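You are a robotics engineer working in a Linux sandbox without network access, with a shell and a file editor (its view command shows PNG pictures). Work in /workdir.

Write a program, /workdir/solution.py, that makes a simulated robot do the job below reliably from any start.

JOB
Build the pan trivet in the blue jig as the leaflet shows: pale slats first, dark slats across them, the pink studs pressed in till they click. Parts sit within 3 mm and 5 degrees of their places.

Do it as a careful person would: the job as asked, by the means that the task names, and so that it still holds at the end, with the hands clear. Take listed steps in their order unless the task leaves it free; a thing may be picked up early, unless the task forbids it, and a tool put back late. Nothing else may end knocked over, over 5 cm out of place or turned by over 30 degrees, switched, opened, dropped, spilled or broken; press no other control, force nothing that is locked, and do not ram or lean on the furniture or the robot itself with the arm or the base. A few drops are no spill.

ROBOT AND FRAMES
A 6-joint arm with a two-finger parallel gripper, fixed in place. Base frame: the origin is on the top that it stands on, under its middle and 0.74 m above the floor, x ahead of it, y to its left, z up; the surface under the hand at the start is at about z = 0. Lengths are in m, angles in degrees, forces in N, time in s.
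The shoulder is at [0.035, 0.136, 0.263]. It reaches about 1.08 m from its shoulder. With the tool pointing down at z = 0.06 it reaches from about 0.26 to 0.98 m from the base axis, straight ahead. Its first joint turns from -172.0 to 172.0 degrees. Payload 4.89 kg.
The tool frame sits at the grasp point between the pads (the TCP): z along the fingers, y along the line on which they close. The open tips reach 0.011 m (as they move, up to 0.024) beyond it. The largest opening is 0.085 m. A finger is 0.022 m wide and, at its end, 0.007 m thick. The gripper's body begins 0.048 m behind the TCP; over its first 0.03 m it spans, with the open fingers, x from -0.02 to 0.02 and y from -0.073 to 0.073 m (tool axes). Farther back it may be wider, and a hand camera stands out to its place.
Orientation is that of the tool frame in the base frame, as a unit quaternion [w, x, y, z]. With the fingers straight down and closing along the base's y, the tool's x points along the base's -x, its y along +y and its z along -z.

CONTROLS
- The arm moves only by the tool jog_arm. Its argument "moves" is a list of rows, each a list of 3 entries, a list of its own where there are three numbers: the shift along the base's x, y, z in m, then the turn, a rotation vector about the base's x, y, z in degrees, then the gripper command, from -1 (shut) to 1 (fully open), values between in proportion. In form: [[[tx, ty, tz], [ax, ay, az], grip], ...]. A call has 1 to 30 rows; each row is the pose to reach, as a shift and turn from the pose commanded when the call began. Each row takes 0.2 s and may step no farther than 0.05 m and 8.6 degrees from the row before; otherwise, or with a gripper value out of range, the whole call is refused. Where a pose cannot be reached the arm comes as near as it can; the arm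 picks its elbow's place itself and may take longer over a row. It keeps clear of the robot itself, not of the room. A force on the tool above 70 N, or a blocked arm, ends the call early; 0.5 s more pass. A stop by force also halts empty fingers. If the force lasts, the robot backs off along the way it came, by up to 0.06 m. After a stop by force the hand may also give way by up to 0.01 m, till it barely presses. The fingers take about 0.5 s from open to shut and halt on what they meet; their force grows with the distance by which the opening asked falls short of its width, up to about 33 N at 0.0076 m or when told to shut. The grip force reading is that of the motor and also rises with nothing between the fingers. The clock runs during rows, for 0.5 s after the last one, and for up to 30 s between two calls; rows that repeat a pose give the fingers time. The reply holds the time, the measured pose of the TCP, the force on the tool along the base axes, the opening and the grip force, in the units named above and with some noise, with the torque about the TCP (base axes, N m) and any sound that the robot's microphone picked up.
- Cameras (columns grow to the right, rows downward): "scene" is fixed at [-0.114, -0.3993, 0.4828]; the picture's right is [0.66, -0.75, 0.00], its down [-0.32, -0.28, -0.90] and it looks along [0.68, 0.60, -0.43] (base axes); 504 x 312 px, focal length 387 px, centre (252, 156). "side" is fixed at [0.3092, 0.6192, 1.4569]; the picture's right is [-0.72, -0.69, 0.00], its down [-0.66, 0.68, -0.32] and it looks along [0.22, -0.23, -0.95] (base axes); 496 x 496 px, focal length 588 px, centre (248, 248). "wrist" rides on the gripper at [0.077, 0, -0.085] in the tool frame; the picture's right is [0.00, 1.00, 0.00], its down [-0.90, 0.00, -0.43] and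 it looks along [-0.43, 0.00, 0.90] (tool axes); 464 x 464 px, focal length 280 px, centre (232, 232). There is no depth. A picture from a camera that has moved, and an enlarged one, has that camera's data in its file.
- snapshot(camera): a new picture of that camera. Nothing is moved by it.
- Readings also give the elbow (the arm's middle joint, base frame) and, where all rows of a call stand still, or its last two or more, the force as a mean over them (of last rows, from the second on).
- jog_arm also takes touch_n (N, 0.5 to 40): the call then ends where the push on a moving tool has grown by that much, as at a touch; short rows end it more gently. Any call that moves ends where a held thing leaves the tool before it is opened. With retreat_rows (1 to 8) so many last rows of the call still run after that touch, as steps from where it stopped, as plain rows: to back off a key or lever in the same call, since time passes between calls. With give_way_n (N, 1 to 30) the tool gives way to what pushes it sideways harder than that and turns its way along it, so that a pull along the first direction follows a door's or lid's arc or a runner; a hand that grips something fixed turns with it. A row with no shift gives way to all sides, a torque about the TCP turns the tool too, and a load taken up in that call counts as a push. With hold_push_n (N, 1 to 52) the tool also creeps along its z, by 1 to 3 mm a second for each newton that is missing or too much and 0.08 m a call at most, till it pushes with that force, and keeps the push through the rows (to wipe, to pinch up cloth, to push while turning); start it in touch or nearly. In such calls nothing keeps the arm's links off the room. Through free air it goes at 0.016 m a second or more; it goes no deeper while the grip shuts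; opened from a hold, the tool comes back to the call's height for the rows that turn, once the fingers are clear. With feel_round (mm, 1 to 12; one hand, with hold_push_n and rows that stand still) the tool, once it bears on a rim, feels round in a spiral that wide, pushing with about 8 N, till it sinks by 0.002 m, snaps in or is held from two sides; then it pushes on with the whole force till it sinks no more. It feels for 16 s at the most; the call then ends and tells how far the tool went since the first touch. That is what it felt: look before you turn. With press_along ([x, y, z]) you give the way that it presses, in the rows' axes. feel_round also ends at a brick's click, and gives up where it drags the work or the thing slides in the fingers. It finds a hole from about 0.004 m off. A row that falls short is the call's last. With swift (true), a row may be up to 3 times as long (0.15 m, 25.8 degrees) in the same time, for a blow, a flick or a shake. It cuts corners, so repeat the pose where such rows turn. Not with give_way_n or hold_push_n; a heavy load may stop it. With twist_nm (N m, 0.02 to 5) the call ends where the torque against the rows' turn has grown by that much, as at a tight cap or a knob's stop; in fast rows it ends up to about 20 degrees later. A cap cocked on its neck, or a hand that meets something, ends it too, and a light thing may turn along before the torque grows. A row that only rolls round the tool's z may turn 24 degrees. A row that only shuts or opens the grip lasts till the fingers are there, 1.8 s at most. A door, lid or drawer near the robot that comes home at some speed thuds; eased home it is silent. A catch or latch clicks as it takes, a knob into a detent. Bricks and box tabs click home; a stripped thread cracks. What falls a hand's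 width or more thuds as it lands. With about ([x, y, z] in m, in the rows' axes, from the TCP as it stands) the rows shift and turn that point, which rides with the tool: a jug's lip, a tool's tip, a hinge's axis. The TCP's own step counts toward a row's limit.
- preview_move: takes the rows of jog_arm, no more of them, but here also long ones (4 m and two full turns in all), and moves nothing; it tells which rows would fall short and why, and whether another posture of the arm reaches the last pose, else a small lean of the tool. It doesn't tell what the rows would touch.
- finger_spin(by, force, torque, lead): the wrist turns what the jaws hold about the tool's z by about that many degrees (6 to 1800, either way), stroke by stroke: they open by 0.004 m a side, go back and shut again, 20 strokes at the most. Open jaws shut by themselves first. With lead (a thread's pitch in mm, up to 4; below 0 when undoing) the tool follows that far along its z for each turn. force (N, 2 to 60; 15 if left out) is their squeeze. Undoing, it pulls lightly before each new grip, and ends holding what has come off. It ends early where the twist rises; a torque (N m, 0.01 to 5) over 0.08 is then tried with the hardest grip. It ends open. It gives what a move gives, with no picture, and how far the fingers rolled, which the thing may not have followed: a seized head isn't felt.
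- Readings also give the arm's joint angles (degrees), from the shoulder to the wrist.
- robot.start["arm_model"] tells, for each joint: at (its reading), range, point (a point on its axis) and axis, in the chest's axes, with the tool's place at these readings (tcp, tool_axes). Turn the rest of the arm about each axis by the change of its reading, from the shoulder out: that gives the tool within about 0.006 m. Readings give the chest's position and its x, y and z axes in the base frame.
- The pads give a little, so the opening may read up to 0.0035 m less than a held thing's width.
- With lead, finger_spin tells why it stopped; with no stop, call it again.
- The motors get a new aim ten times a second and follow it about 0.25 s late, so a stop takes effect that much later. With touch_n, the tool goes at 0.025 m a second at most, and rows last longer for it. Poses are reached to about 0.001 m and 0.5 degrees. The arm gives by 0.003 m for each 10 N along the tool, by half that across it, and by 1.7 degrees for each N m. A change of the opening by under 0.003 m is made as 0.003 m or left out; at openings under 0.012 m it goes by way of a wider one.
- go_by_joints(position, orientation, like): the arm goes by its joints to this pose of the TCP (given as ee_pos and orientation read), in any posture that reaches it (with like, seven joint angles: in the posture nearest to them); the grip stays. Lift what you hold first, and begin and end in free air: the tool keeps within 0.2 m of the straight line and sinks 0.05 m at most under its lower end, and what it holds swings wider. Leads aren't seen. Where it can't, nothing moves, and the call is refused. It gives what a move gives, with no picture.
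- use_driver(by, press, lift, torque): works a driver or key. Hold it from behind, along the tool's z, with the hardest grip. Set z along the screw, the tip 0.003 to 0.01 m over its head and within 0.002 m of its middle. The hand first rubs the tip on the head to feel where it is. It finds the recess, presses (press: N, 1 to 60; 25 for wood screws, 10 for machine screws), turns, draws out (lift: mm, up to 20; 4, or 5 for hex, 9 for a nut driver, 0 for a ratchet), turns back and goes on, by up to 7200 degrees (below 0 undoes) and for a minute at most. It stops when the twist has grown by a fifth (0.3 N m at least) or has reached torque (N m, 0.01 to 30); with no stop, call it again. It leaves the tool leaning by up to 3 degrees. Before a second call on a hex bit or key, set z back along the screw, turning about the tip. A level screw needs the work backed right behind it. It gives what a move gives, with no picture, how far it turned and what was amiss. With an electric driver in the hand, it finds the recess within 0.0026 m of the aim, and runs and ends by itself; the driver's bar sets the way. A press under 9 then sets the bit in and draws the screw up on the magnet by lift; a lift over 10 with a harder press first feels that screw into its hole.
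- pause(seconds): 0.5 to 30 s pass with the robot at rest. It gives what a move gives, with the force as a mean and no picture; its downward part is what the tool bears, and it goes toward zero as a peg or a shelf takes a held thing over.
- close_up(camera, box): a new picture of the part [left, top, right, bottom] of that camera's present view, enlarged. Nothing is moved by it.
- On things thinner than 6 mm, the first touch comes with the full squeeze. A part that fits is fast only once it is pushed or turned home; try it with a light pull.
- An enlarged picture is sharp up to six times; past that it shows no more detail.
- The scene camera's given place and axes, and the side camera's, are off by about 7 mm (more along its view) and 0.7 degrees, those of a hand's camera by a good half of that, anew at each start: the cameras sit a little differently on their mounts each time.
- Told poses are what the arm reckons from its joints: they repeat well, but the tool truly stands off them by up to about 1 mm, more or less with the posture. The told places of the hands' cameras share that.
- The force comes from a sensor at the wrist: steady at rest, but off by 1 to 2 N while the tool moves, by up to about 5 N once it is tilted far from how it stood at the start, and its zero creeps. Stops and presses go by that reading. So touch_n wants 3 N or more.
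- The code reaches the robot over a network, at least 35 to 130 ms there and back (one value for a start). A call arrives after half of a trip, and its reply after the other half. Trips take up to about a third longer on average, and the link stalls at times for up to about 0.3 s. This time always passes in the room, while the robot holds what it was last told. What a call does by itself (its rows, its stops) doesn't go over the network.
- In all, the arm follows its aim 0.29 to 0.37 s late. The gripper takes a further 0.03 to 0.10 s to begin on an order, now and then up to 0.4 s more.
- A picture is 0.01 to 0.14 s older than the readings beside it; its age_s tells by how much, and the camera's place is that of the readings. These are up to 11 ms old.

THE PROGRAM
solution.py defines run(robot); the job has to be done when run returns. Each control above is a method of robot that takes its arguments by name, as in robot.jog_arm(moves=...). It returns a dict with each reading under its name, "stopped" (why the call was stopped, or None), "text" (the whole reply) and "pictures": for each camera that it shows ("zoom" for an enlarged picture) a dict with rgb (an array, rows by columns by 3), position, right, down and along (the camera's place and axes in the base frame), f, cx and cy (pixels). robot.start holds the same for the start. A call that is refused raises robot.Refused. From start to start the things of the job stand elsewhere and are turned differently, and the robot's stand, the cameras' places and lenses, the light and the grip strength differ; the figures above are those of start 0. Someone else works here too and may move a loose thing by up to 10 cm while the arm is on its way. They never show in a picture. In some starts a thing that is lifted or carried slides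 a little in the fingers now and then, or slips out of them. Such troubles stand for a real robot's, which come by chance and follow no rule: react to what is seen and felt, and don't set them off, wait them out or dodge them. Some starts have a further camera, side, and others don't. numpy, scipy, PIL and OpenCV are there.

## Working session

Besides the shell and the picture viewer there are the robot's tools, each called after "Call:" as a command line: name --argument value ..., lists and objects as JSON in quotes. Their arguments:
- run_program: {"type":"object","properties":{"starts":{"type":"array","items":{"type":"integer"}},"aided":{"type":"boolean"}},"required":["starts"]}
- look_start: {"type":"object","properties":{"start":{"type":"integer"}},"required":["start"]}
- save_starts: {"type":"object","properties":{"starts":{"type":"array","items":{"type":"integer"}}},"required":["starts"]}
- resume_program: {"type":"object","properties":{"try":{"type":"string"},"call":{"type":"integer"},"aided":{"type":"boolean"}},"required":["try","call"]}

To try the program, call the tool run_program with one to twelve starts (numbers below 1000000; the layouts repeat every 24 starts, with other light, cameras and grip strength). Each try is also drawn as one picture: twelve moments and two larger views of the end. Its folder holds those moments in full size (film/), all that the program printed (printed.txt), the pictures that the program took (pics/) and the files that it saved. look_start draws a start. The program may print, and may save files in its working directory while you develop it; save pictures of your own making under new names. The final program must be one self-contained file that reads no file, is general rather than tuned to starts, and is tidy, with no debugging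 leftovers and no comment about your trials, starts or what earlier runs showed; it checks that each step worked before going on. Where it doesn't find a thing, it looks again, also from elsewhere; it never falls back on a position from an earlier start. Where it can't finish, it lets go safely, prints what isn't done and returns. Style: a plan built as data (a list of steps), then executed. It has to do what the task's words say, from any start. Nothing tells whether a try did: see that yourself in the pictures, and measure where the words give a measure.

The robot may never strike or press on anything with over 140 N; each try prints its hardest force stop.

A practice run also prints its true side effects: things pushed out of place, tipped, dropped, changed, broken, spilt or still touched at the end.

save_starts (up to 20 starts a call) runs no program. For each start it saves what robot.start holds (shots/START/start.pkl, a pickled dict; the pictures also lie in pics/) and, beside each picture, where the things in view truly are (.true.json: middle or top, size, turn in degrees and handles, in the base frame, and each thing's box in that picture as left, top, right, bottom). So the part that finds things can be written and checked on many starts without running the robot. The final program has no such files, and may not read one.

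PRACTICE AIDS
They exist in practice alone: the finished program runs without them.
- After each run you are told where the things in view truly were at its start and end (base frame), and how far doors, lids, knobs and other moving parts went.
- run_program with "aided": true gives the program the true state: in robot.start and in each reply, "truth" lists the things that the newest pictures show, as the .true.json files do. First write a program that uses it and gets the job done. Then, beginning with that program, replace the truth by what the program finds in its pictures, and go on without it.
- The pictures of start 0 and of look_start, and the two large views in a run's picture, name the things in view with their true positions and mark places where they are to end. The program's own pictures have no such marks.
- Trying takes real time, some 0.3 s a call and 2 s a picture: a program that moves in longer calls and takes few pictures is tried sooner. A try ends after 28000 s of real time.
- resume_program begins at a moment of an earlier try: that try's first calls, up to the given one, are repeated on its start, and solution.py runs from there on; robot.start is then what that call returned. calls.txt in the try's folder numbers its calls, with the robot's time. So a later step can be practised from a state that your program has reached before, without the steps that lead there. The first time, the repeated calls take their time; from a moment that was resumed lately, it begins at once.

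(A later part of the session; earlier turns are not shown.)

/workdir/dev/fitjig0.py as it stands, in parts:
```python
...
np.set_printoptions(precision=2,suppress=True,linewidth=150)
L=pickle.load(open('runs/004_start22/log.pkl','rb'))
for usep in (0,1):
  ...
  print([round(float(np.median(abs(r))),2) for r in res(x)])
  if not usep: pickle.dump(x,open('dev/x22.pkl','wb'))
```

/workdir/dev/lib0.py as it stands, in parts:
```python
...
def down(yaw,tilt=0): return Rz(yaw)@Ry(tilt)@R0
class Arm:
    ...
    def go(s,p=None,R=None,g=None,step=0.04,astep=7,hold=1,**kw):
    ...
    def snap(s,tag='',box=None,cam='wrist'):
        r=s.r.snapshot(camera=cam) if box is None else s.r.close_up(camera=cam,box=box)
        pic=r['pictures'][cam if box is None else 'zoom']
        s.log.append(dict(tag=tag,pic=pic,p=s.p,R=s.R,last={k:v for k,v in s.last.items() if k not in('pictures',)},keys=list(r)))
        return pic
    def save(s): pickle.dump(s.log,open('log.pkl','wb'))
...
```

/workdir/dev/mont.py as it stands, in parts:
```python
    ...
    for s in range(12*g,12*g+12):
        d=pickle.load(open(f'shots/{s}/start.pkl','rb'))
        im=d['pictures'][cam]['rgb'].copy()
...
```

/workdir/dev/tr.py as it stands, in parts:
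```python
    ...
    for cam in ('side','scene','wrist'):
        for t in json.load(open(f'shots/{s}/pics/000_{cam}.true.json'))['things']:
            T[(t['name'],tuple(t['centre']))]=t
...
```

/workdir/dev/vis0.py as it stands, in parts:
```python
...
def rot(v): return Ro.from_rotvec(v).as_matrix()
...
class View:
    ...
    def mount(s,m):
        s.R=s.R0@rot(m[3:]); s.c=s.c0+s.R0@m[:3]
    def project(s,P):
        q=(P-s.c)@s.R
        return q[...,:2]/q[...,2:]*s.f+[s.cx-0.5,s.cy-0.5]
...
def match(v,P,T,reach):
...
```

View /workdir/dev/a.png

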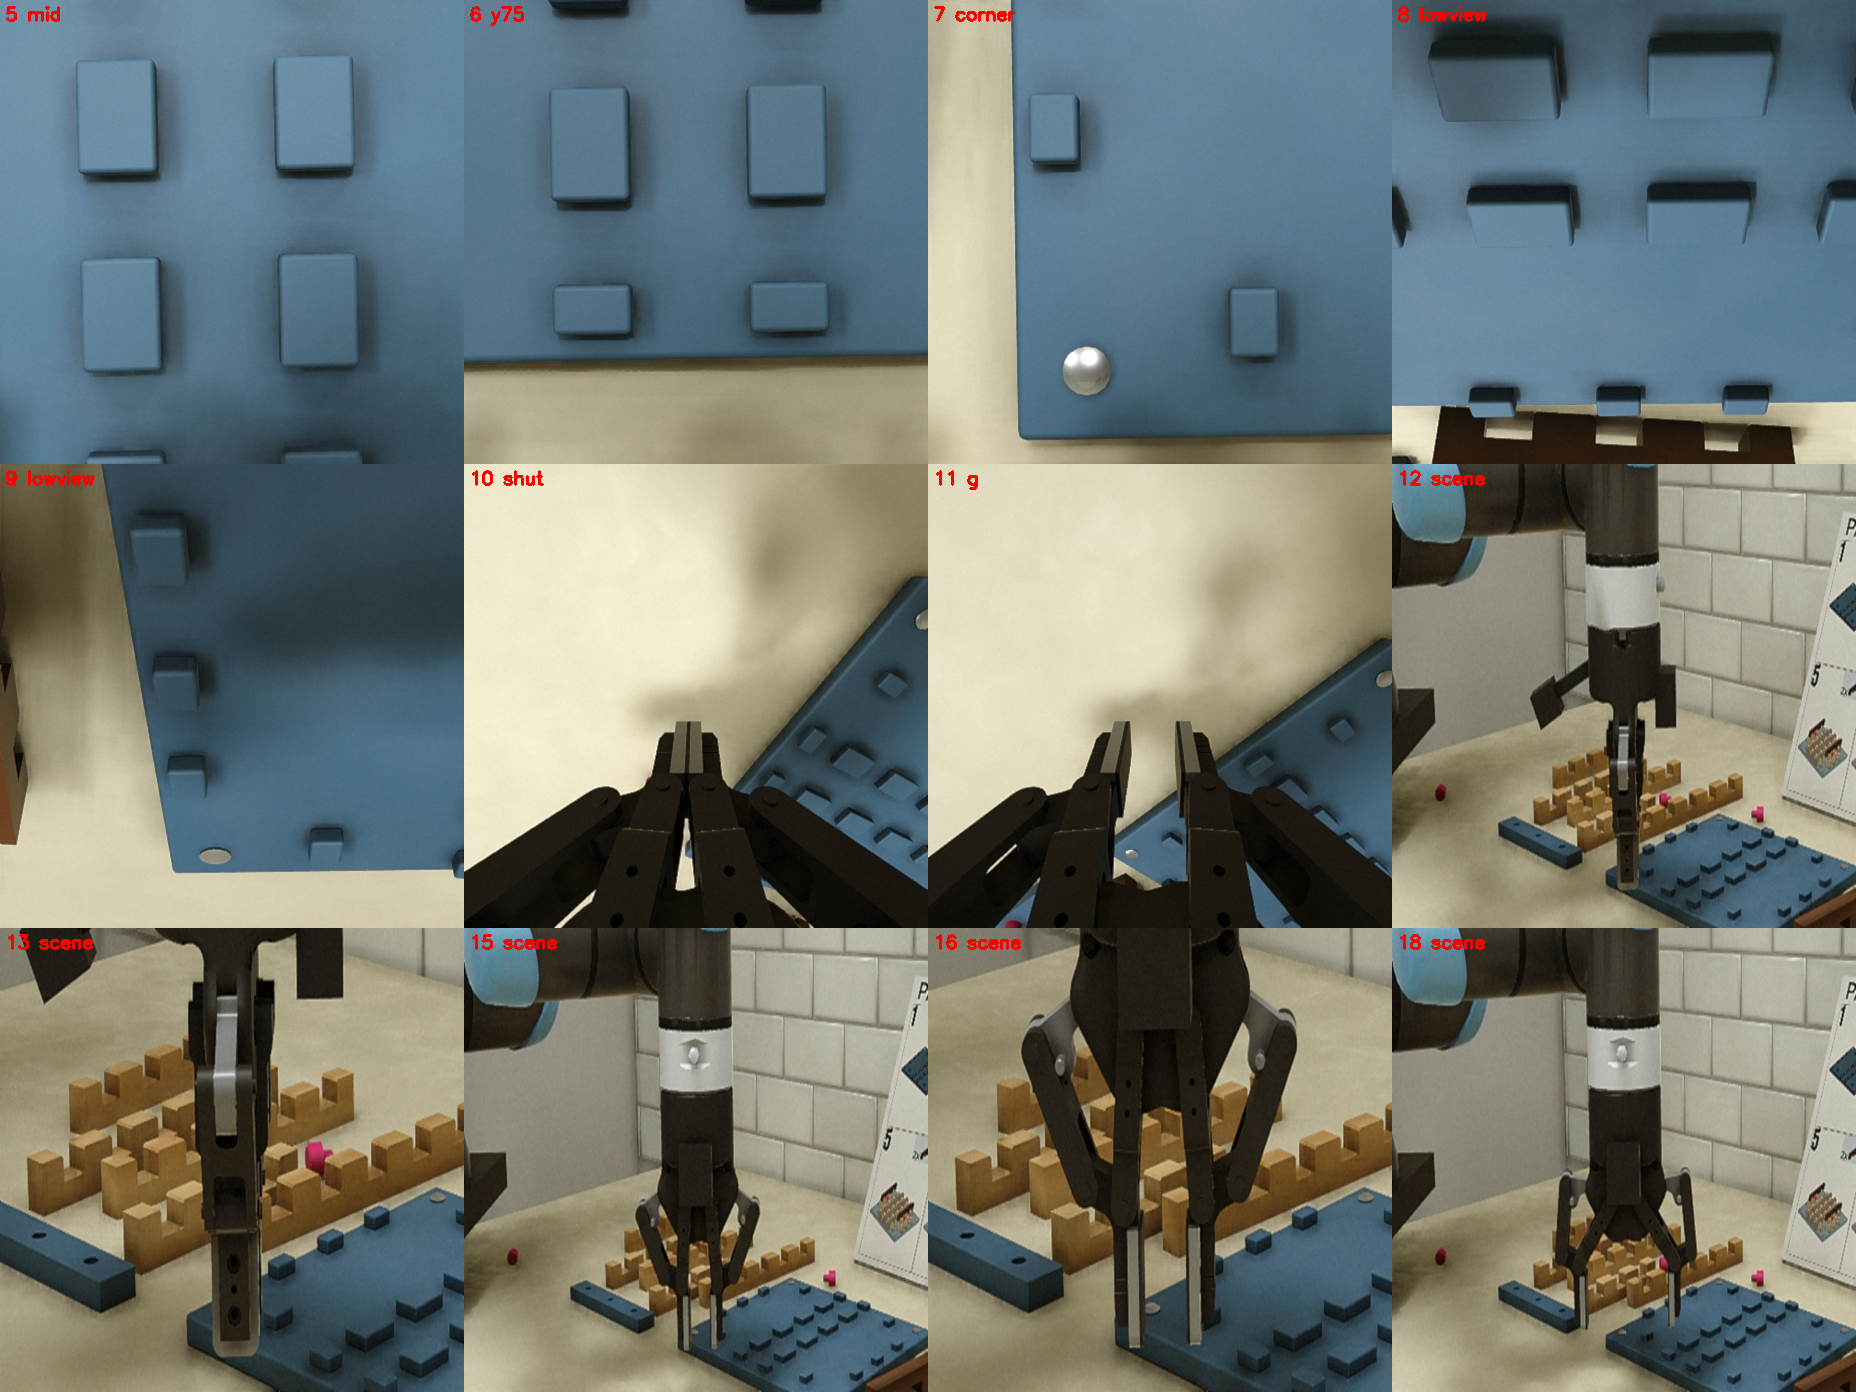

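```bash
cd /workdir; cat > dev/meas.py <<'E'
import sys; sys.path.insert(0,'dev')
from vis0 import *
np.set_printoptions(precision=2,suppress=True,linewidth=150)
x=pickle.load(open('dev/x22.pkl','rb'))
L=pickle.load(open('runs/005_start22/log.pkl','rb'))
L4=pickle.load(open('runs/004_start22/log.pkl','rb'))
def prof(v,o,yaw,a,b,z,thr=6):
    R=rot([0,0,yaw]); a=np.array(a,float);b=np.array(b,float); n=int(np.linalg.norm(b-a)*20)
    t=np.linspace(0,1,n)[:,None]; d=(b-a)/np.linalg.norm(b-a); I=0
    for k in np.linspace(-2,2,9):
        q=a+(b-a)*t+k*np.array([-d[1],d[0]]); P=np.c_[q,np.full(n,z)]/1000@R.T+[o[0],o[1],0]
        uv=v.project(P).astype(np.float32); I=I+cv2.remap(v.img,uv[None,:,0],uv[None,:,1],cv2.INTER_CUBIC)[0]/9
    g=np.linalg.norm(I[4:]-I[:-4],axis=1); q=(a+(b-a)*t)[2:-2]@abs(d); s=(I[4:]-I[:-4]).sum(1)
    return [(round(q[i],2),int(g[i]*np.sign(s[i]))) for i in range(6,len(g)-6) if g[i]==g[i-6:i+7].max() and g[i]>thr]
def V(l): v=View(l['pic']); v.mount(x[7:]); return v
pr=lambda *a: print([(float(p),q) for p,q in prof(*a)])
v=V(L[5]); pr(v,x,x[2],(20,-38),(20,38),16.5); pr(v,x,x[2],(-20,-38),(-20,38),16.5); pr(v,x,x[2],(-35,20),(35,20),16.5)
v=V(L[6]); pr(v,x,x[2],(20,40),(20,112),16.5)
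v=V(L[7]); pr(v,x,x[2],(55,80),(128,80),16.5); pr(v,x,x[2],(90,40),(128,40),16.5); pr(v,x,x[2],(110,25),(110,55),16.5);pr(v,x,x[2],(70,65),(70,112),16.5)
print('pale'); v=V(L4[9]); pr(v,(0.538,-0.003),np.radians(41),(-35,0),(35,0),21); pr(v,(0.538,-0.003),np.radians(41),(20,-20),(20,20),22)
v=V(L4[8]); pr(v,(0.538,-0.003),np.radians(41),(-115,0),(115,0),22)
print('rack'); v=V(L4[12]); pr(v,(0.704,-0.442),np.radians(-45),(-60,0),(60,0),12); pr(v,(0.704,-0.442),np.radians(-45),(25,-25),(25,25),12)
print('stud'); v=V(L4[10]); pr(v,(0.637,-0.024),np.radians(174-90),(-15,0),(15,0),7.5);pr(v,(0.637,-0.024),np.radians(174-90),(-4,-12),(-4,12),7.5);pr(v,(0.637,-0.024),np.radians(174-90),(4,-12),(4,12),7.5)
print('dark'); v=V(L4[16]); pr(v,(0.782,-0.315),np.radians(47),(-115,0),(115,0),22)
# gripper side views
def rect(l,ax):
    v=View(l['pic']); a=np.arange(-110,110,0.33); z=np.arange(-230,40,0.33); A,Z=np.meshgrid(a,z)
    q=np.zeros(A.shape+(3,)); q[...,ax]=A; q[...,2]=Z
    uv=v.project(q/1000@l['R'].T+l['p']).astype(np.float32); im=cv2.remap(v.rgb,uv[...,0],uv[...,1],cv2.INTER_CUBIC)
    im=(255*(im/255.)**0.6).astype(np.uint8)
    for t in range(-100,101,20): i=int((t+110)/.33); cv2.line(im,(i,0),(i,900),(255,255,0),1); cv2.putText(im,str(t),(i,12),0,.4,(255,0,0),1)
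    for t in range(-220,40,20): i=int((t+230)/.33); cv2.line(im,(0,i),(900,i),(255,255,0),1); cv2.putText(im,str(t),(0,i),0,.4,(255,0,0),1)
    return im
cv2.imwrite('dev/a.png',np.hstack([rect(L[12],0),rect(L[15],1)])[:,:,::-1])
E
python3 dev/meas.py
```

```text
[(-31.45, 15), (-9.53, -27), (-8.88, -33), (-8.33, -14), (-6.83, 38), (8.68, 25), (9.68, -8), (31.4, -24), (32.55, 26)]
[(-31.45, 19), (-8.93, -29), (-8.28, -17), (-6.68, 32), (8.68, 26), (9.63, -7), (31.25, -19), (32.55, 13)]
[(-32.75, -6), (-28.6, 23), (-13.03, -26), (-12.58, 18), (6.28, -6), (9.83, -7), (10.83, -9), (11.48, 31), (27.04, -18)]
[(48.76, 18), (71.17, -24), (71.77, -22), (73.52, 33), (88.88, 25), (89.83, -9), (98.39, -24), (99.89, 30), (103.74, -15), (106.3, 38), (107.1, 6)]
[(63.86, 21), (73.41, -25), (73.91, 14), (74.76, 6), (117.04, 94)]
[(103.37, -36), (103.87, 32), (113.43, -20), (117.04, 93)]
[(35.02, 17), (48.39, -29), (49.14, -17), (50.79, 25)]
[(74.56, -10), (75.11, 27), (76.11, -9), (88.68, -18), (90.23, 10), (105.19, 14), (106.44, 19), (110.75, -174)]
pale
[(-31.75, 135), (-30.5, 55), (-8.63, -36), (-7.33, -19), (-6.58, -37), (-4.13, 8), (9.68, 42), (31.8, -27), (32.85, -23)]
[(-9.29, 12), (6.88, -40)]
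[(-104.9, -16), (-89.29, -17), (-87.04, -15), (-79.34, 9), (-78.84, 10), (-69.64, 11), (-48.94, -11), (-47.04, -12), (-30.18, 13), (-29.53, 7), (-8.68, -11), (-8.28, -12), (-7.58, -10), (-7.03, -14), (-3.58, 6), (9.23, 22), (31.58, -8), (32.18, -13), (49.44, 14), (71.69, -10), (72.29, -11), (88.99, 19), (89.34, 20), (106.05, 9), (106.55, 9)]
rack
[(-53.8, -34), (-46.04, 14), (-45.09, 17), (-7.33, 32), (-5.68, 19), (6.73, -12), (8.43, -32), (46.19, -28), (51.7, -28), (54.9, 54)]
[(-12.84, -33), (13.24, -54), (15.69, 40), (17.09, 7)]
stud
[(-7.39, -52), (-3.43, -28), (3.88, -8), (6.39, 6), (6.79, 7), (7.49, 18), (9.54, 6), (10.24, 7)]
[(-10.6, -8), (-9.54, -56), (-8.14, 34), (0.73, -39), (2.38, 6), (7.79, 7), (8.64, 12)]
[(-9.7, -38), (-8.29, 18), (0.63, -60), (5.74, 7), (7.24, 14), (8.59, 24)]
dark
[(-113.05, 36), (-104.5, -34), (-62.94, -13), (-62.34, -9), (-56.54, 8), (-55.99, 12), (64.14, 7), (64.64, 6), (105.9, 49)]
```

View /workdir/dev/a.png

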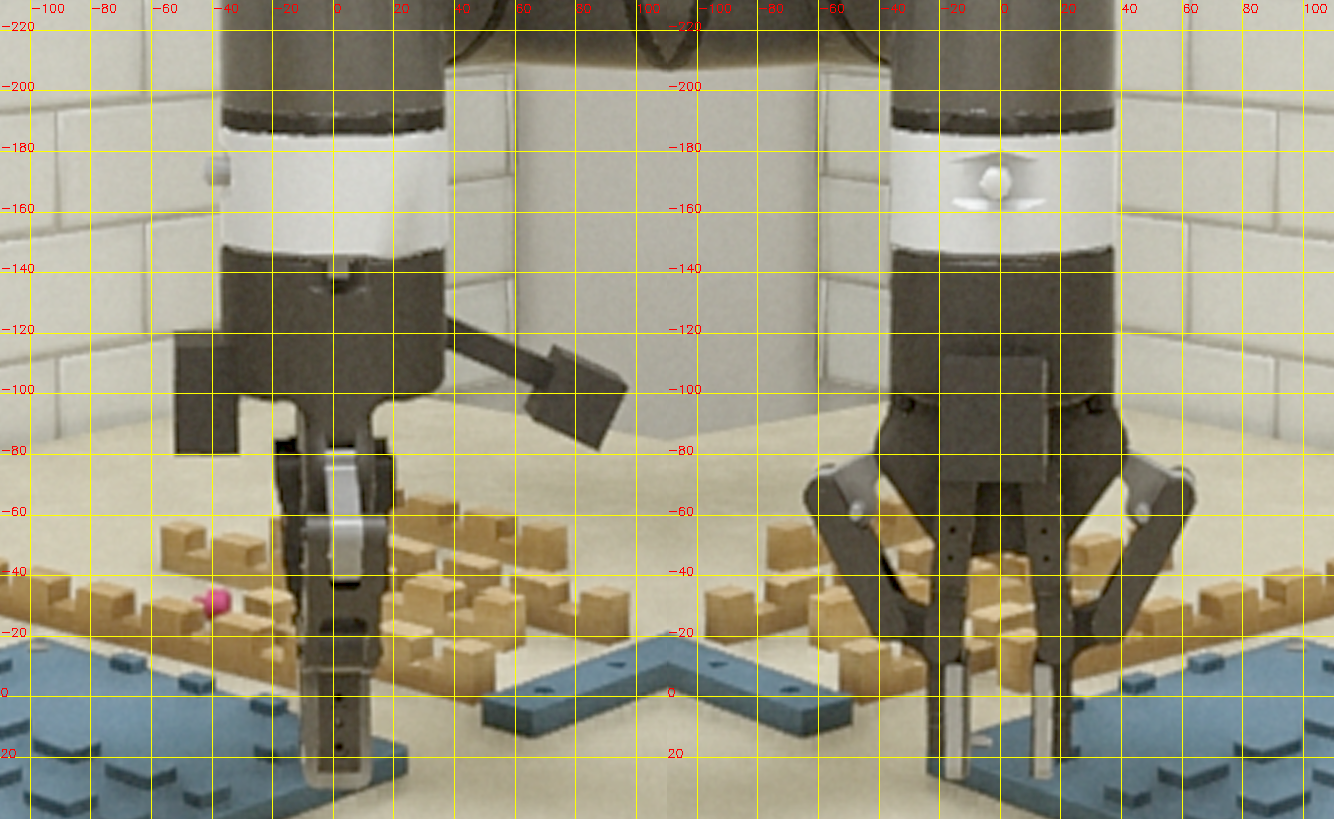

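```bash
cd /workdir; cat > dev/fitjig1.py <<'E'
import sys; sys.path.insert(0,'dev')
from vis0 import *
from scipy.optimize import least_squares
np.set_printoptions(precision=2,suppress=True,linewidth=150)
L=pickle.load(open('runs/004_start22/log.pkl','rb'))
L5=pickle.load(open('runs/005_start22/log.pkl','rb'))
for name,LL in (('4',[L[i] for i in (0,1,2,3,4,5,6,8)]),('5',[L5[i] for i in (0,1,2,3,4,6,7,8,9,10,11)])):
 for usep in (0,1):
  V=[View(l['pic'],l['p'] if usep else None) for l in LL]
  x=np.r_[0.5915,-0.1875,np.radians(-45.5),0.242,0.212,0.012,0.0,0.005,0.0028,-0.0035,-0.005,-0.005,0.01,0.0015]
  def pts(x,U,v):
    R=rot([0,0,x[2]]); r=x[13]
    P=np.stack([U[:,0]*(x[3]/2-r),U[:,1]*(x[4]/2-r),np.where(U[:,2]>0,x[5]-r,x[6]+r)],1)
    cl=(v.c-[x[0],x[1],0])@R; out=np.c_[np.trunc(U[:,:2]),0*U[:,0]]; T=np.cross(out,[0,0,1])
    n=np.cross(P-cl,T); n/=np.linalg.norm(n,axis=1,keepdims=True); n*=np.sign((n*out).sum(1))[:,None]
    return (P+r*n)@R.T+[x[0],x[1],0]
  for reach in (10,10,6,3,2,2):
    M=[]
    for v in V:
        v.mount(x[7:13]); U=[];T=[]; R=rot([0,0,x[2]]); cl=(v.c-[x[0],x[1],0])@R
        for ax in(0,1):
            for sg in(-1,1):
                top=0 if sg*cl[ax]>x[3+ax]/2 else 1
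                for t in np.linspace(-.95,.95,60):
                    u=[0,0,top]; u[ax]=sg; u[1-ax]=t; U.append(u); T.append(R[:,1-ax])
        U=np.array(U,float); uv,n,w=match(v,pts(x,U,v),np.array(T),reach*(2 if v.f>300 else 1))
        ok=(w>12)&((uv[:,1]<265)|((abs(uv[:,0]-226)<90)&(uv[:,1]<410))|(v.f>300))
        M.append((v,U[ok],uv[ok],n[ok]))
    def res(x):
        o=[]
        for v,U,uv,n in M:
            v.mount(x[7:13]); o.append(((v.project(pts(x,U,v))-uv)*n).sum(1)*280/v.f)
        return o
    x=least_squares(lambda x:np.concatenate(res(x)),x,loss='cauchy',f_scale=0.3,x_scale=0.001).x
  print(name,usep,x[:2]*1000,np.degrees(x[2]).round(2),x[3:7]*1000,x[7:10]*1000,np.degrees(x[10:13]),x[13]*1000)
  print([round(float(np.median(abs(r))),2) for r in res(x)])
E
python3 dev/fitjig1.py
```

```text
4 0 [ 591.47 -187.53] -45.91 [242.96 212.68  13.09  -1.73] [ 4.82  1.59 -5.1 ] [-0.55 -0.28  0.95] 4.778454903331732
[0.08, 0.15, 0.08, 0.13, 0.24, 0.16, 0.24, 0.28]
4 1 [ 590.86 -186.84] -45.91 [242.53 212.37  13.27  -1.23] [ 4.85  1.58 -4.26] [-0.54 -0.27  0.94] 4.316024176769887
[0.08, 0.17, 0.1, 0.1, 0.22, 0.17, 0.21, 0.21]
5 0 [ 591.8  -187.55] -44.85 [241.2  211.06  11.86  -2.4 ] [ 2.05  1.19 -2.28] [-0.54  0.28  0.03] 4.351759514474996
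[0.1, 0.09, 0.1, 0.14, 0.13, 0.97, 0.13, 0.18, 0.04, 0.08, 0.14]
5 1 [ 591.14 -186.91] -44.79 [240.82 210.73  12.1   -1.8 ] [ 2.23  1.21 -1.64] [-0.53  0.26 -0.04] 3.7400782044886562
[0.09, 0.11, 0.13, 0.14, 0.12, 1.08, 0.13, 0.11, 0.03, 0.13, 0.12]
```

```bash
cd /workdir; python3 - <<'E'
import pickle,numpy as np,cv2
a=pickle.load(open('runs/004_start22/log.pkl','rb')); b=pickle.load(open('runs/005_start22/log.pkl','rb'))
s=pickle.load(open('shots/22/start.pkl','rb'))
ims=[a[0]['pic']['rgb'],b[0]['pic']['rgb'],cv2.imread('runs/004_start22/pics/000_wrist.png')[:,:,::-1],cv2.imread('runs/005_start22/pics/000_wrist.png')[:,:,::-1],s['pictures']['wrist']['rgb']]
for im in ims:
    g=im.max(2)<55
    print([ (np.where(g[r,:232])[0].max(), 232+np.where(g[r,232:])[0].min()) for r in (300,320,350)], np.where(g[400:,200])[0].min())
for l in (a[0],a[1],a[2],b[0],b[1]): print(l['pic']['position'],l['pic']['right'],l['pic']['along'])
E
```

```text
[(np.int64(127), np.int64(321)), (np.int64(123), np.int64(324)), (np.int64(109), np.int64(337))] 22
[(np.int64(127), np.int64(250)), (np.int64(123), np.int64(324)), (np.int64(109), np.int64(337))] 23
[(np.int64(126), np.int64(321)), (np.int64(123), np.int64(245)), (np.int64(109), np.int64(267))] 23
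[(np.int64(126), np.int64(321)), (np.int64(123), np.int64(245)), (np.int64(109), np.int64(267))] 23
[(np.int64(126), np.int64(321)), (np.int64(123), np.int64(245)), (np.int64(109), np.int64(267))] 23
[ 0.521  -0.2548  0.2416] [-0.7082  0.706  -0.0044] [ 0.3053  0.3006 -0.9036]
[ 0.6009 -0.1751  0.2471] [-0.7061  0.7081 -0.0016] [-7.0e-04 -2.9e-03 -1.0e+00]
[ 0.5207 -0.0967  0.2418] [0.7033 0.7109 0.0016] [ 0.308  -0.3027 -0.902 ]
[ 0.5086 -0.2693  0.2527] [-0.6951  0.7189  0.0008] [ 0.3072  0.2979 -0.9039]
[ 0.5109 -0.1035  0.2526] [ 0.7175  0.6966 -0.0037] [ 0.298  -0.3117 -0.9022]
```

```bash
cd /workdir; cat > dev/maps.py <<'E'
import sys,json; sys.path.insert(0,'dev')
from vis0 import *
np.set_printoptions(precision=3,suppress=True,linewidth=150)
ims=[];base=[]
for s in range(24):
    d=pickle.load(open(f'shots/{s}/start.pkl','rb')); v=View(d['pictures']['side'])
    def rect(o,yaw,xs,ys,z=0.01):
        X,Y=np.meshgrid(xs,ys); P=np.stack([X,Y,X*0+z],-1)@rot([0,0,yaw]).T+[o[0],o[1],0]
        uv=v.project(P).astype(np.float32); return cv2.remap(v.rgb,uv[...,0],uv[...,1],cv2.INTER_LINEAR)
    xs=np.arange(-.4,1.2,.002); ys=np.arange(-1.1,.8,.002); im=rect((0,0),0,xs,ys).astype(float)+4
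    m=((im[...,2]/im[...,0]>1.25)&(im.max(2)<175)).astype(np.uint8)
    n,lab,st,ce=cv2.connectedComponentsWithStats(m); best=None;racks=[]
    for i in range(1,n):
        if st[i,4]<300: continue
        (cx,cy),(w,h),a=cv2.minAreaRect(np.argwhere(lab==i)[:,::-1].astype(np.float32))
        if w<h: w,h,a=h,w,a+90
        if abs(w-122)<14 and abs(h-107)<14 and st[i,4]>.6*w*h: best=(xs[0]+cx*.002,ys[0]+cy*.002,a)
        if abs(w-77)<10 and h<22: racks.append((xs[0]+cx*.002,ys[0]+cy*.002,w*2,h*2))
    if best is None: print(s,'none'); continue
    yaw=np.radians(best[2]); rk=[(np.array(r[:2])-best[:2])@rot([0,0,yaw])[:2,:2] for r in racks]
    if rk and rk[0][1]>0: yaw+=np.pi; rk=[-r for r in rk]
    print(s,np.array(best[:2]),round((np.degrees(yaw)+180)%360-180,1),rk,[np.round(r[2:]) for r in racks][:1])
    for cam in('side','scene','wrist'):
        for t in json.load(open(f'shots/{s}/pics/000_{cam}.true.json'))['things']:
            if t['name']=='leaflet': print('   ',t,(np.array(t['centre'][:2])-best[:2])@rot([0,0,yaw])[:2,:2])
    im=rect(best,yaw,np.arange(-.7,.7,.003),np.arange(.5,-.45,-.003),0.0); cv2.putText(im,str(s),(5,25),0,.8,(255,0,0),2)
    for t in np.arange(-.4,.5,.1): i=int((.5-t)/.003); cv2.line(im,(0,i),(30,i),(255,0,0),1+(abs(t)<.01)*2)
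    ims.append(im)
    if s in(4,5,8,14): 
        im=rect((0,0),0,np.arange(-.3,.4,.0015),np.arange(.3,-.3,-.0015),0.0); im=(255*(im/255.)**.5).astype(np.uint8)
        for t in np.arange(-.3,.4,.1): i=int((t+.3)/.0015); cv2.line(im,(i,0),(i,500),(255,255,0),1); i=int((.3-t)/.0015); cv2.line(im,(0,i),(500,i),(255,255,0),1)
        base.append(cv2.resize(im,(ims[0].shape[1],400)))
while len(ims)%4: ims.append(ims[0]*0)
cv2.imwrite('dev/a.png',np.vstack([np.hstack(ims[i:i+4]) for i in range(0,16,4)]+[np.hstack(base)])[:,:,::-1])
E
python3 dev/maps.py
```

```text
0 [0.619 0.22 ] -135.0 [array([ 0.26, -0.1 ]), array([-0.259, -0.099])] [array([144.,  23.])]
1 [ 0.55  -0.222] -44.4 [array([ 0.258, -0.1  ]), array([-0.261, -0.1  ])] [array([148.,  24.])]
2 [ 0.597 -0.181] -45.0 [array([ 0.262, -0.101])] [array([147.,  23.])]
    {'name': 'leaflet', 'centre': [0.709, 0.084, 0.133], 'size': [0.42, 0.193, 0.265], 'yaw': -43.0, 'tilt': 0, 'foot_top_z': [0.0, 0.265], 'box': [123, 5, 320, 179]} [-0.108  0.267]
    {'name': 'leaflet', 'centre': [0.709, 0.084, 0.133], 'size': [0.42, 0.193, 0.265], 'yaw': -43.0, 'tilt': 0, 'foot_top_z': [0.0, 0.265], 'box': [252, 67, 391, 190]} [-0.108  0.267]
    {'name': 'leaflet', 'centre': [0.709, 0.084, 0.133], 'size': [0.42, 0.193, 0.265], 'yaw': -43.0, 'tilt': 0, 'foot_top_z': [0.0, 0.265], 'box': [243, 182, 464, 464]} [-0.108  0.267]
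3 [ 0.59  -0.253] 135.0 [] []
4 [ 0.278 -0.401] -90.0 [array([-0.259, -0.102])] [array([144.,  24.])]
    {'name': 'leaflet', 'centre': [0.592, -0.421, 0.133], 'size': [0.42, 0.193, 0.265], 'yaw': -95.0, 'tilt': 0, 'foot_top_z': [0.0, 0.265], 'box': [121, 78, 289, 209]} [0.02  0.314]
    {'name': 'leaflet', 'centre': [0.592, -0.421, 0.133], 'size': [0.42, 0.193, 0.265], 'yaw': -95.0, 'tilt': 0, 'foot_top_z': [0.0, 0.265], 'box': [266, 83, 385, 192]} [0.02  0.314]
    {'name': 'leaflet', 'centre': [0.592, -0.421, 0.133], 'size': [0.42, 0.193, 0.265], 'yaw': -95.0, 'tilt': 0, 'foot_top_z': [0.0, 0.265], 'box': [0, 58, 200, 326]} [0.02  0.314]
5 [ 0.278 -0.501] 90.7 [] []
6 [ 0.274 -0.51 ] -90.0 [array([ 0.26 , -0.098]), array([-0.258, -0.102])] [array([148.,  24.])]
7 [ 0.59  -0.178] -45.0 [array([ 0.262, -0.1  ])] [array([146.,  23.])]
8 [ 0.283 -0.502] 90.0 [] []
9 [0.548 0.155] -135.0 [array([ 0.494, -0.262]), array([ 0.261, -0.099]), array([ 0.347, -0.314])] [array([158.,  18.])]
10 [0.55  0.151] -135.0 [array([ 0.262, -0.1  ]), array([-0.261, -0.101])] [array([146.,  24.])]
11 [ 0.294 -0.498] -90.0 [array([-0.262, -0.101])] [array([148.,  22.])]
12 [ 0.589 -0.183] -44.5 [array([ 0.259, -0.1  ])] [array([147.,  25.])]
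13 none
14 [ 0.273 -0.494] 90.0 [] []
    {'name': 'leaflet', 'centre': [0.584, -0.481, 0.133], 'size': [0.42, 0.193, 0.265], 'yaw': -94.0, 'tilt': 0, 'foot_top_z': [0.0, 0.265], 'box': [86, 32, 289, 163]} [ 0.013 -0.311]
    {'name': 'leaflet', 'centre': [0.584, -0.481, 0.133], 'size': [0.42, 0.193, 0.265], 'yaw': -94.0, 'tilt': 0, 'foot_top_z': [0.0, 0.265], 'box': [233, 46, 390, 186]} [ 0.013 -0.311]
    {'name': 'leaflet', 'centre': [0.584, -0.481, 0.133], 'size': [0.42, 0.193, 0.265], 'yaw': -94.0, 'tilt': 0, 'foot_top_z': [0.0, 0.265], 'box': [87, 241, 423, 464]} [ 0.013 -0.311]
15 [ 0.57  -0.155] -45.0 [array([ 0.26, -0.1 ])] [array([147.,  23.])]
16 [ 0.585 -0.266] 135.0 [array([ 0.555, -0.033])] [array([168.,  39.])]
17 [ 0.56  -0.222] 134.5 [] []
18 [ 0.587 -0.182] 135.0 [] []
19 [ 0.616 -0.212] -45.0 [array([ 0.262, -0.099]), array([-0.261, -0.103])] [array([144.,  22.])]
20 [ 0.553 -0.222] 134.5 [] []
21 [ 0.622 -0.224] 135.0 [] []
22 [ 0.588 -0.186] -45.0 [array([-0.261, -0.1  ])] [array([148.,  25.])]
23 [ 0.556 -0.292] 135.0 [] []
```

View /workdir/dev/a.png

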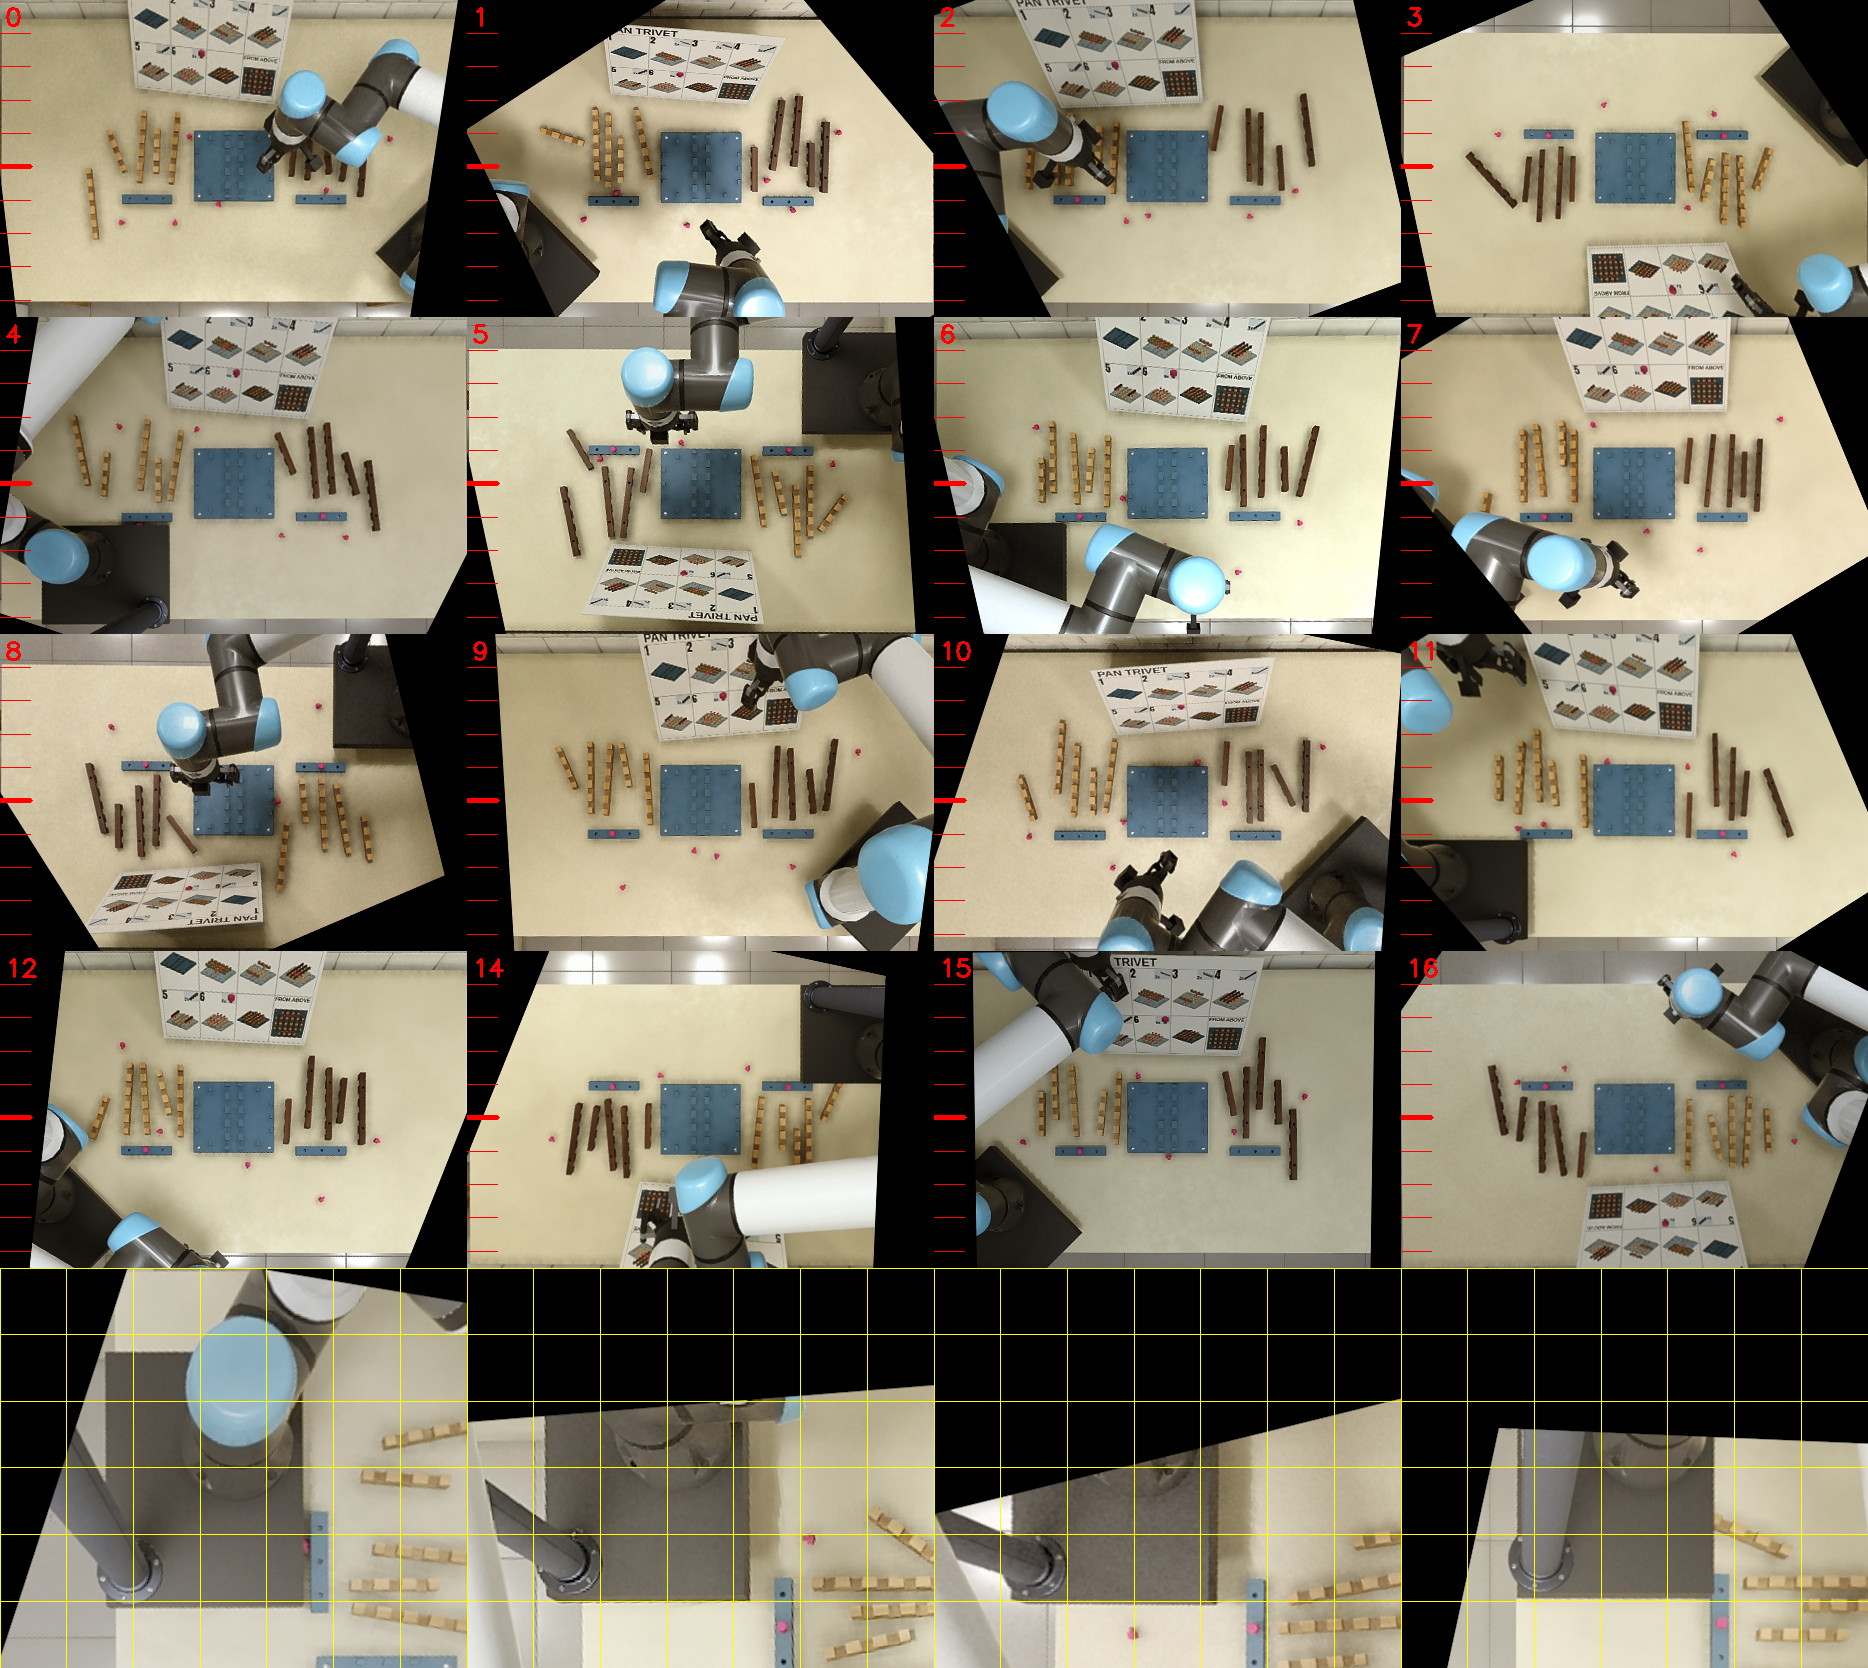

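```bash
cd /workdir; cat > solution.py <<'E'
import sys; sys.path.insert(0,'/workdir/dev')
from lib0 import *
def run(robot):
    a=Arm(robot)
    def zoom(cam,P,h):
        c=robot.start['pictures'][cam]; q=np.array([c['right'],c['down'],c['along']])@(np.array(P)-c['position'])
        u,v=q[:2]/q[2]*c['f']+[c['cx'],c['cy']]; k=h*c['f']/q[2]
        try: a.snap(cam,[max(0,int(u-k)),max(0,int(v-k)),int(u+k),int(v+k)],cam)
        except robot.Refused as e: print(e)
    zoom('scene',[0.1,-0.15,0.1],0.3)
    a.go([0.45,-0.2,0.35],down(0),hold=2)
    for p,yaw,tilt in (([0.42,-0.15,0.25],0,50),([0.32,-0.2,0.2],-20,45),([0.25,-0.35,0.2],-60,50)):
        a.go(p,down(yaw,tilt),hold=2); a.snap('base'); print(a.p,a.last['joint angles'])
    a.go([0.4,-0.3,0.3],down(-30,0),hold=2)
    for p in ([0.25,-0.12,0.03],[0.2,-0.12,0.03],[0.16,-0.12,0.03]):
      for yaw,tilt in ((0,0),(0,30),(-90,30),(-90,0),(90,0),(90,-30)):
        w=Ro.from_matrix(down(yaw,tilt)@a.R.T).as_rotvec(degrees=True)
        r=robot.preview_move(moves=[[list(np.array(p)-a.p),list(w),1]]); print(p,yaw,tilt,r['text'])
    print(r)
    a.save()
E
```

```text
(no output)
```

Call:
run_program --starts '[4,14]'

```text
start 4: the program ran to its end; ended at 14 s after 27 calls; force stops 0; side effects: none; picture: runs/006_start4/film.png
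truly, at the start (base frame, m): long pale slat middle [0.337, -0.226, 0.011], turned -9.0 degrees; short pale slat middle [0.295, -0.175, 0.011], turned 0.0 degrees; long pale slat middle [0.369, -0.132, 0.011], turned -6.0 degrees; long pale slat middle [0.384, 0.057, 0.011], turned -169.0 degrees; short pale slat middle [0.313, -0.017, 0.011], turned -4.0 degrees; short dark slat middle [0.372, -0.553, 0.011], turned 22.0 degrees; long dark slat middle [0.344, -0.636, 0.011], turned 5.0 degrees; long dark slat middle [0.356, -0.684, 0.011], turned 5.0 degrees; short dark slat middle [0.311, -0.746, 0.011], turned 16.0 degrees; long dark slat middle [0.245, -0.809, 0.011], turned 7.0 degrees; silicone stud middle [0.458, -0.056, 0.008], turned 43.0 degrees; silicone stud middle [0.446, -0.288, 0.008], turned 137.0 degrees; silicone stud middle [0.128, -0.543, 0.008], turned -119.0 degrees; silicone stud middle [0.185, -0.66, 0.013], turned -90.0 degrees; silicone stud middle [0.123, -0.731, 0.008], turned 73.0 degrees; leaflet middle [0.592, -0.421, 0.133], turned -95.0 degrees
truly, at the end (base frame, m): long pale slat middle [0.337, -0.226, 0.011], turned -9.0 degrees; short pale slat middle [0.295, -0.175, 0.011], turned 0.0 degrees; long pale slat middle [0.369, -0.132, 0.011], turned -6.0 degrees; long pale slat middle [0.384, 0.057, 0.011], turned -169.0 degrees; short pale slat middle [0.313, -0.017, 0.011], turned -4.0 degrees; short dark slat middle [0.372, -0.553, 0.011], turned 22.0 degrees; long dark slat middle [0.344, -0.636, 0.011], turned 5.0 degrees; long dark slat middle [0.356, -0.684, 0.011], turned 5.0 degrees; short dark slat middle [0.311, -0.746, 0.011], turned 16.0 degrees; long dark slat middle [0.245, -0.809, 0.011], turned 7.0 degrees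; silicone stud middle [0.458, -0.056, 0.008], turned 43.0 degrees; silicone stud middle [0.162, -0.117, 0.008], turned -53.0 degrees; silicone stud middle [0.446, -0.288, 0.008], turned 137.0 degrees; silicone stud middle [0.128, -0.543, 0.008], turned -119.0 degrees; silicone stud middle [0.185, -0.66, 0.013], turned -90.0 degrees; silicone stud middle [0.123, -0.731, 0.008], turned 73.0 degrees
degrees; no clear posture reaches the last pose from here; it does with the tool turned by [0.0, 26.0, 15.0] degrees about the base axes)
[0.2, -0.12, 0.03] -90 0 would fall short: row 1 (row 1: the arm would meet the robot's body; short by 0.11 m and 17.0 degrees; no clear posture reaches the last pose from here; it does with the tool turned by [0.0, 30.0, 0.0] degrees about the base axes)
[0.2, -0.12, 0.03] 90 0 would fall short: row 1 (row 1: the arm would meet the robot's body; short by 0.11 m and 35.0 degrees; no clear posture reaches the last pose from here; it does with the tool turned by [0.0, 30.0, 0.0] degrees about the base axes)
[0.2, -0.12, 0.03] 90 -30 would fall short: row 1 (row 1: the arm would meet the robot's body; short by 0.054 m and 17.0 degrees; no clear posture reaches the last pose from here; it does with the tool turned by [0.0, 26.0, 15.0] degrees about the base axes)
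[0.16, -0.12, 0.03] 0 0 would fall short: row 1 (row 1: the arm would meet the robot's body; short by 0.135 m and 10.0 degrees; no clear posture reaches the last pose from here; it does with the tool turned by [0.0, 15.0, 0.0] degrees about the base axes)
[0.16, -0.12, 0.03] 0 30 would fall short: row 1 (row 1: the arm would meet the robot's body; short by 0.046 m and 5.0 degrees; no clear posture reaches the last pose from here; it does with the tool turned by [-13.0, 0.0, 8.0] degrees about the base axes)
[0.16, -0.12, 0.03] -90 30 would fall short: row 1 (row 1: the arm would meet the robot's body; short by 0.081 m and 13.0 degrees; no clear posture reaches the last pose from here)
[0.16, -0.12, 0.03] -90 0 would fall short: row 1 (row 1: the arm would meet the robot's body; short by 0.135 m and 20.0 degrees; no clear posture reaches the last pose from here)
[0.16, -0.12, 0.03] 90 0 would fall short: row 1 (row 1: the arm would meet the robot's body; short by 0.135 m and 40.0 degrees; no clear posture reaches the last pose from here)
[0.16, -0.12, 0.03] 90 -30 would fall short: row 1 (row 1: the arm would meet the robot's body; short by 0.081 m and 24.0 degrees; no clear posture reaches the last pose from here)
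{'stopped': None, 'text': "would fall short: row 1 (row 1: the arm would meet the robot's body; short by 0.081 m and 24.0 degrees; no clear posture reaches the last pose from here)", 'would fall short': "row 1 (row 1: the arm would meet the robot's body; short by 0.081 m and 24.0 degrees; no clear posture reaches the last pose from here)", 'pictures': {}}

start 14: the program ran to its end; ended at 14 s after 27 calls; force stops 0; side effects: none; picture: runs/006_start14/film.png
truly, at the start (base frame, m): long pale slat middle [0.322, -0.328, 0.011], turned -6.0 degrees; short pale slat middle [0.306, -0.256, 0.011], turned -1.0 degrees; long pale slat middle [0.418, -0.214, 0.011], turned -1.0 degrees; long pale slat middle [0.326, -0.178, 0.011], turned 0.0 degrees; short pale slat middle [0.227, -0.109, 0.011], turned -23.0 degrees; short dark slat middle [0.303, -0.657, 0.011], turned -1.0 degrees; long dark slat middle [0.35, -0.724, 0.011], turned 2.0 degrees; long dark slat middle [0.329, -0.769, 0.011], turned 5.0 degrees; short dark slat middle [0.31, -0.819, 0.011], turned -8.0 degrees; long dark slat middle [0.342, -0.877, 0.011], turned -8.0 degrees; silicone stud middle [0.185, -0.24, 0.013], turned -90.0 degrees; silicone stud middle [0.154, -0.619, 0.008], turned 74.0 degrees; silicone stud middle [0.13, -0.358, 0.008], turned 154.0 degrees; silicone stud middle [0.185, -0.76, 0.013], turned -90.0 degrees; silicone stud middle [0.347, -0.946, 0.008], turned 53.0 degrees; leaflet middle [0.584, -0.481, 0.133], turned -94.0 degrees
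truly, at the end (base frame, m): long pale slat middle [0.322, -0.328, 0.011], turned -6.0 degrees; short pale slat middle [0.306, -0.256, 0.011], turned -1.0 degrees; long pale slat middle [0.418, -0.214, 0.011], turned -1.0 degrees; long pale slat middle [0.326, -0.178, 0.011], turned 0.0 degrees; short pale slat middle [0.227, -0.109, 0.011], turned -23.0 degrees; short dark slat middle [0.303, -0.657, 0.011], turned -1.0 degrees; long dark slat middle [0.35, -0.724, 0.011], turned 2.0 degrees; long dark slat middle [0.329, -0.769, 0.011], turned 5.0 degrees; short dark slat middle [0.31, -0.819, 0.011], turned -8.0 degrees; long dark slat middle [0.342, -0.877, 0.011], turned -8.0 degrees; silicone stud middle [0.471, -0.138, 0.008], turned 96.0 degrees; silicone stud middle [0.185, -0.24, 0.013], turned -90.0 degrees; silicone stud middle [0.154, -0.619, 0.008], turned 74.0 degrees; silicone stud middle [0.13, -0.358, 0.008], turned 154.0 degrees; silicone stud middle [0.185, -0.76, 0.013], turned -90.0 degrees; silicone stud middle [0.347, -0.946, 0.008], turned 53.0 degrees
.0 degrees; no clear posture reaches the last pose from here; it does with the tool turned by [0.0, 26.0, 15.0] degrees about the base axes)
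[0.2, -0.12, 0.03] -90 0 would fall short: row 1 (row 1: the arm would meet the robot's body; short by 0.11 m and 17.0 degrees; no clear posture reaches the last pose from here; it does with the tool turned by [0.0, 30.0, 0.0] degrees about the base axes)
[0.2, -0.12, 0.03] 90 0 would fall short: row 1 (row 1: the arm would meet the robot's body; short by 0.109 m and 35.0 degrees; no clear posture reaches the last pose from here; it does with the tool turned by [0.0, 30.0, 0.0] degrees about the base axes)
[0.2, -0.12, 0.03] 90 -30 would fall short: row 1 (row 1: the arm would meet the robot's body; short by 0.054 m and 17.0 degrees; no clear posture reaches the last pose from here; it does with the tool turned by [0.0, 26.0, 15.0] degrees about the base axes)
[0.16, -0.12, 0.03] 0 0 would fall short: row 1 (row 1: the arm would meet the robot's body; short by 0.135 m and 10.0 degrees; no clear posture reaches the last pose from here; it does with the tool turned by [0.0, 15.0, 0.0] degrees about the base axes)
[0.16, -0.12, 0.03] 0 30 would fall short: row 1 (row 1: the arm would meet the robot's body; short by 0.046 m and 5.0 degrees; no clear posture reaches the last pose from here; it does with the tool turned by [-13.0, 0.0, 7.0] degrees about the base axes)
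[0.16, -0.12, 0.03] -90 30 would fall short: row 1 (row 1: the arm would meet the robot's body; short by 0.08 m and 13.0 degrees; no clear posture reaches the last pose from here)
[0.16, -0.12, 0.03] -90 0 would fall short: row 1 (row 1: the arm would meet the robot's body; short by 0.135 m and 20.0 degrees; no clear posture reaches the last pose from here)
[0.16, -0.12, 0.03] 90 0 would fall short: row 1 (row 1: the arm would meet the robot's body; short by 0.134 m and 40.0 degrees; no clear posture reaches the last pose from here)
[0.16, -0.12, 0.03] 90 -30 would fall short: row 1 (row 1: the arm would meet the robot's body; short by 0.08 m and 24.0 degrees; no clear posture reaches the last pose from here)
{'stopped': None, 'text': "would fall short: row 1 (row 1: the arm would meet the robot's body; short by 0.08 m and 24.0 degrees; no clear posture reaches the last pose from here)", 'would fall short': "row 1 (row 1: the arm would meet the robot's body; short by 0.08 m and 24.0 degrees; no clear posture reaches the last pose from here)", 'pictures': {}}
```

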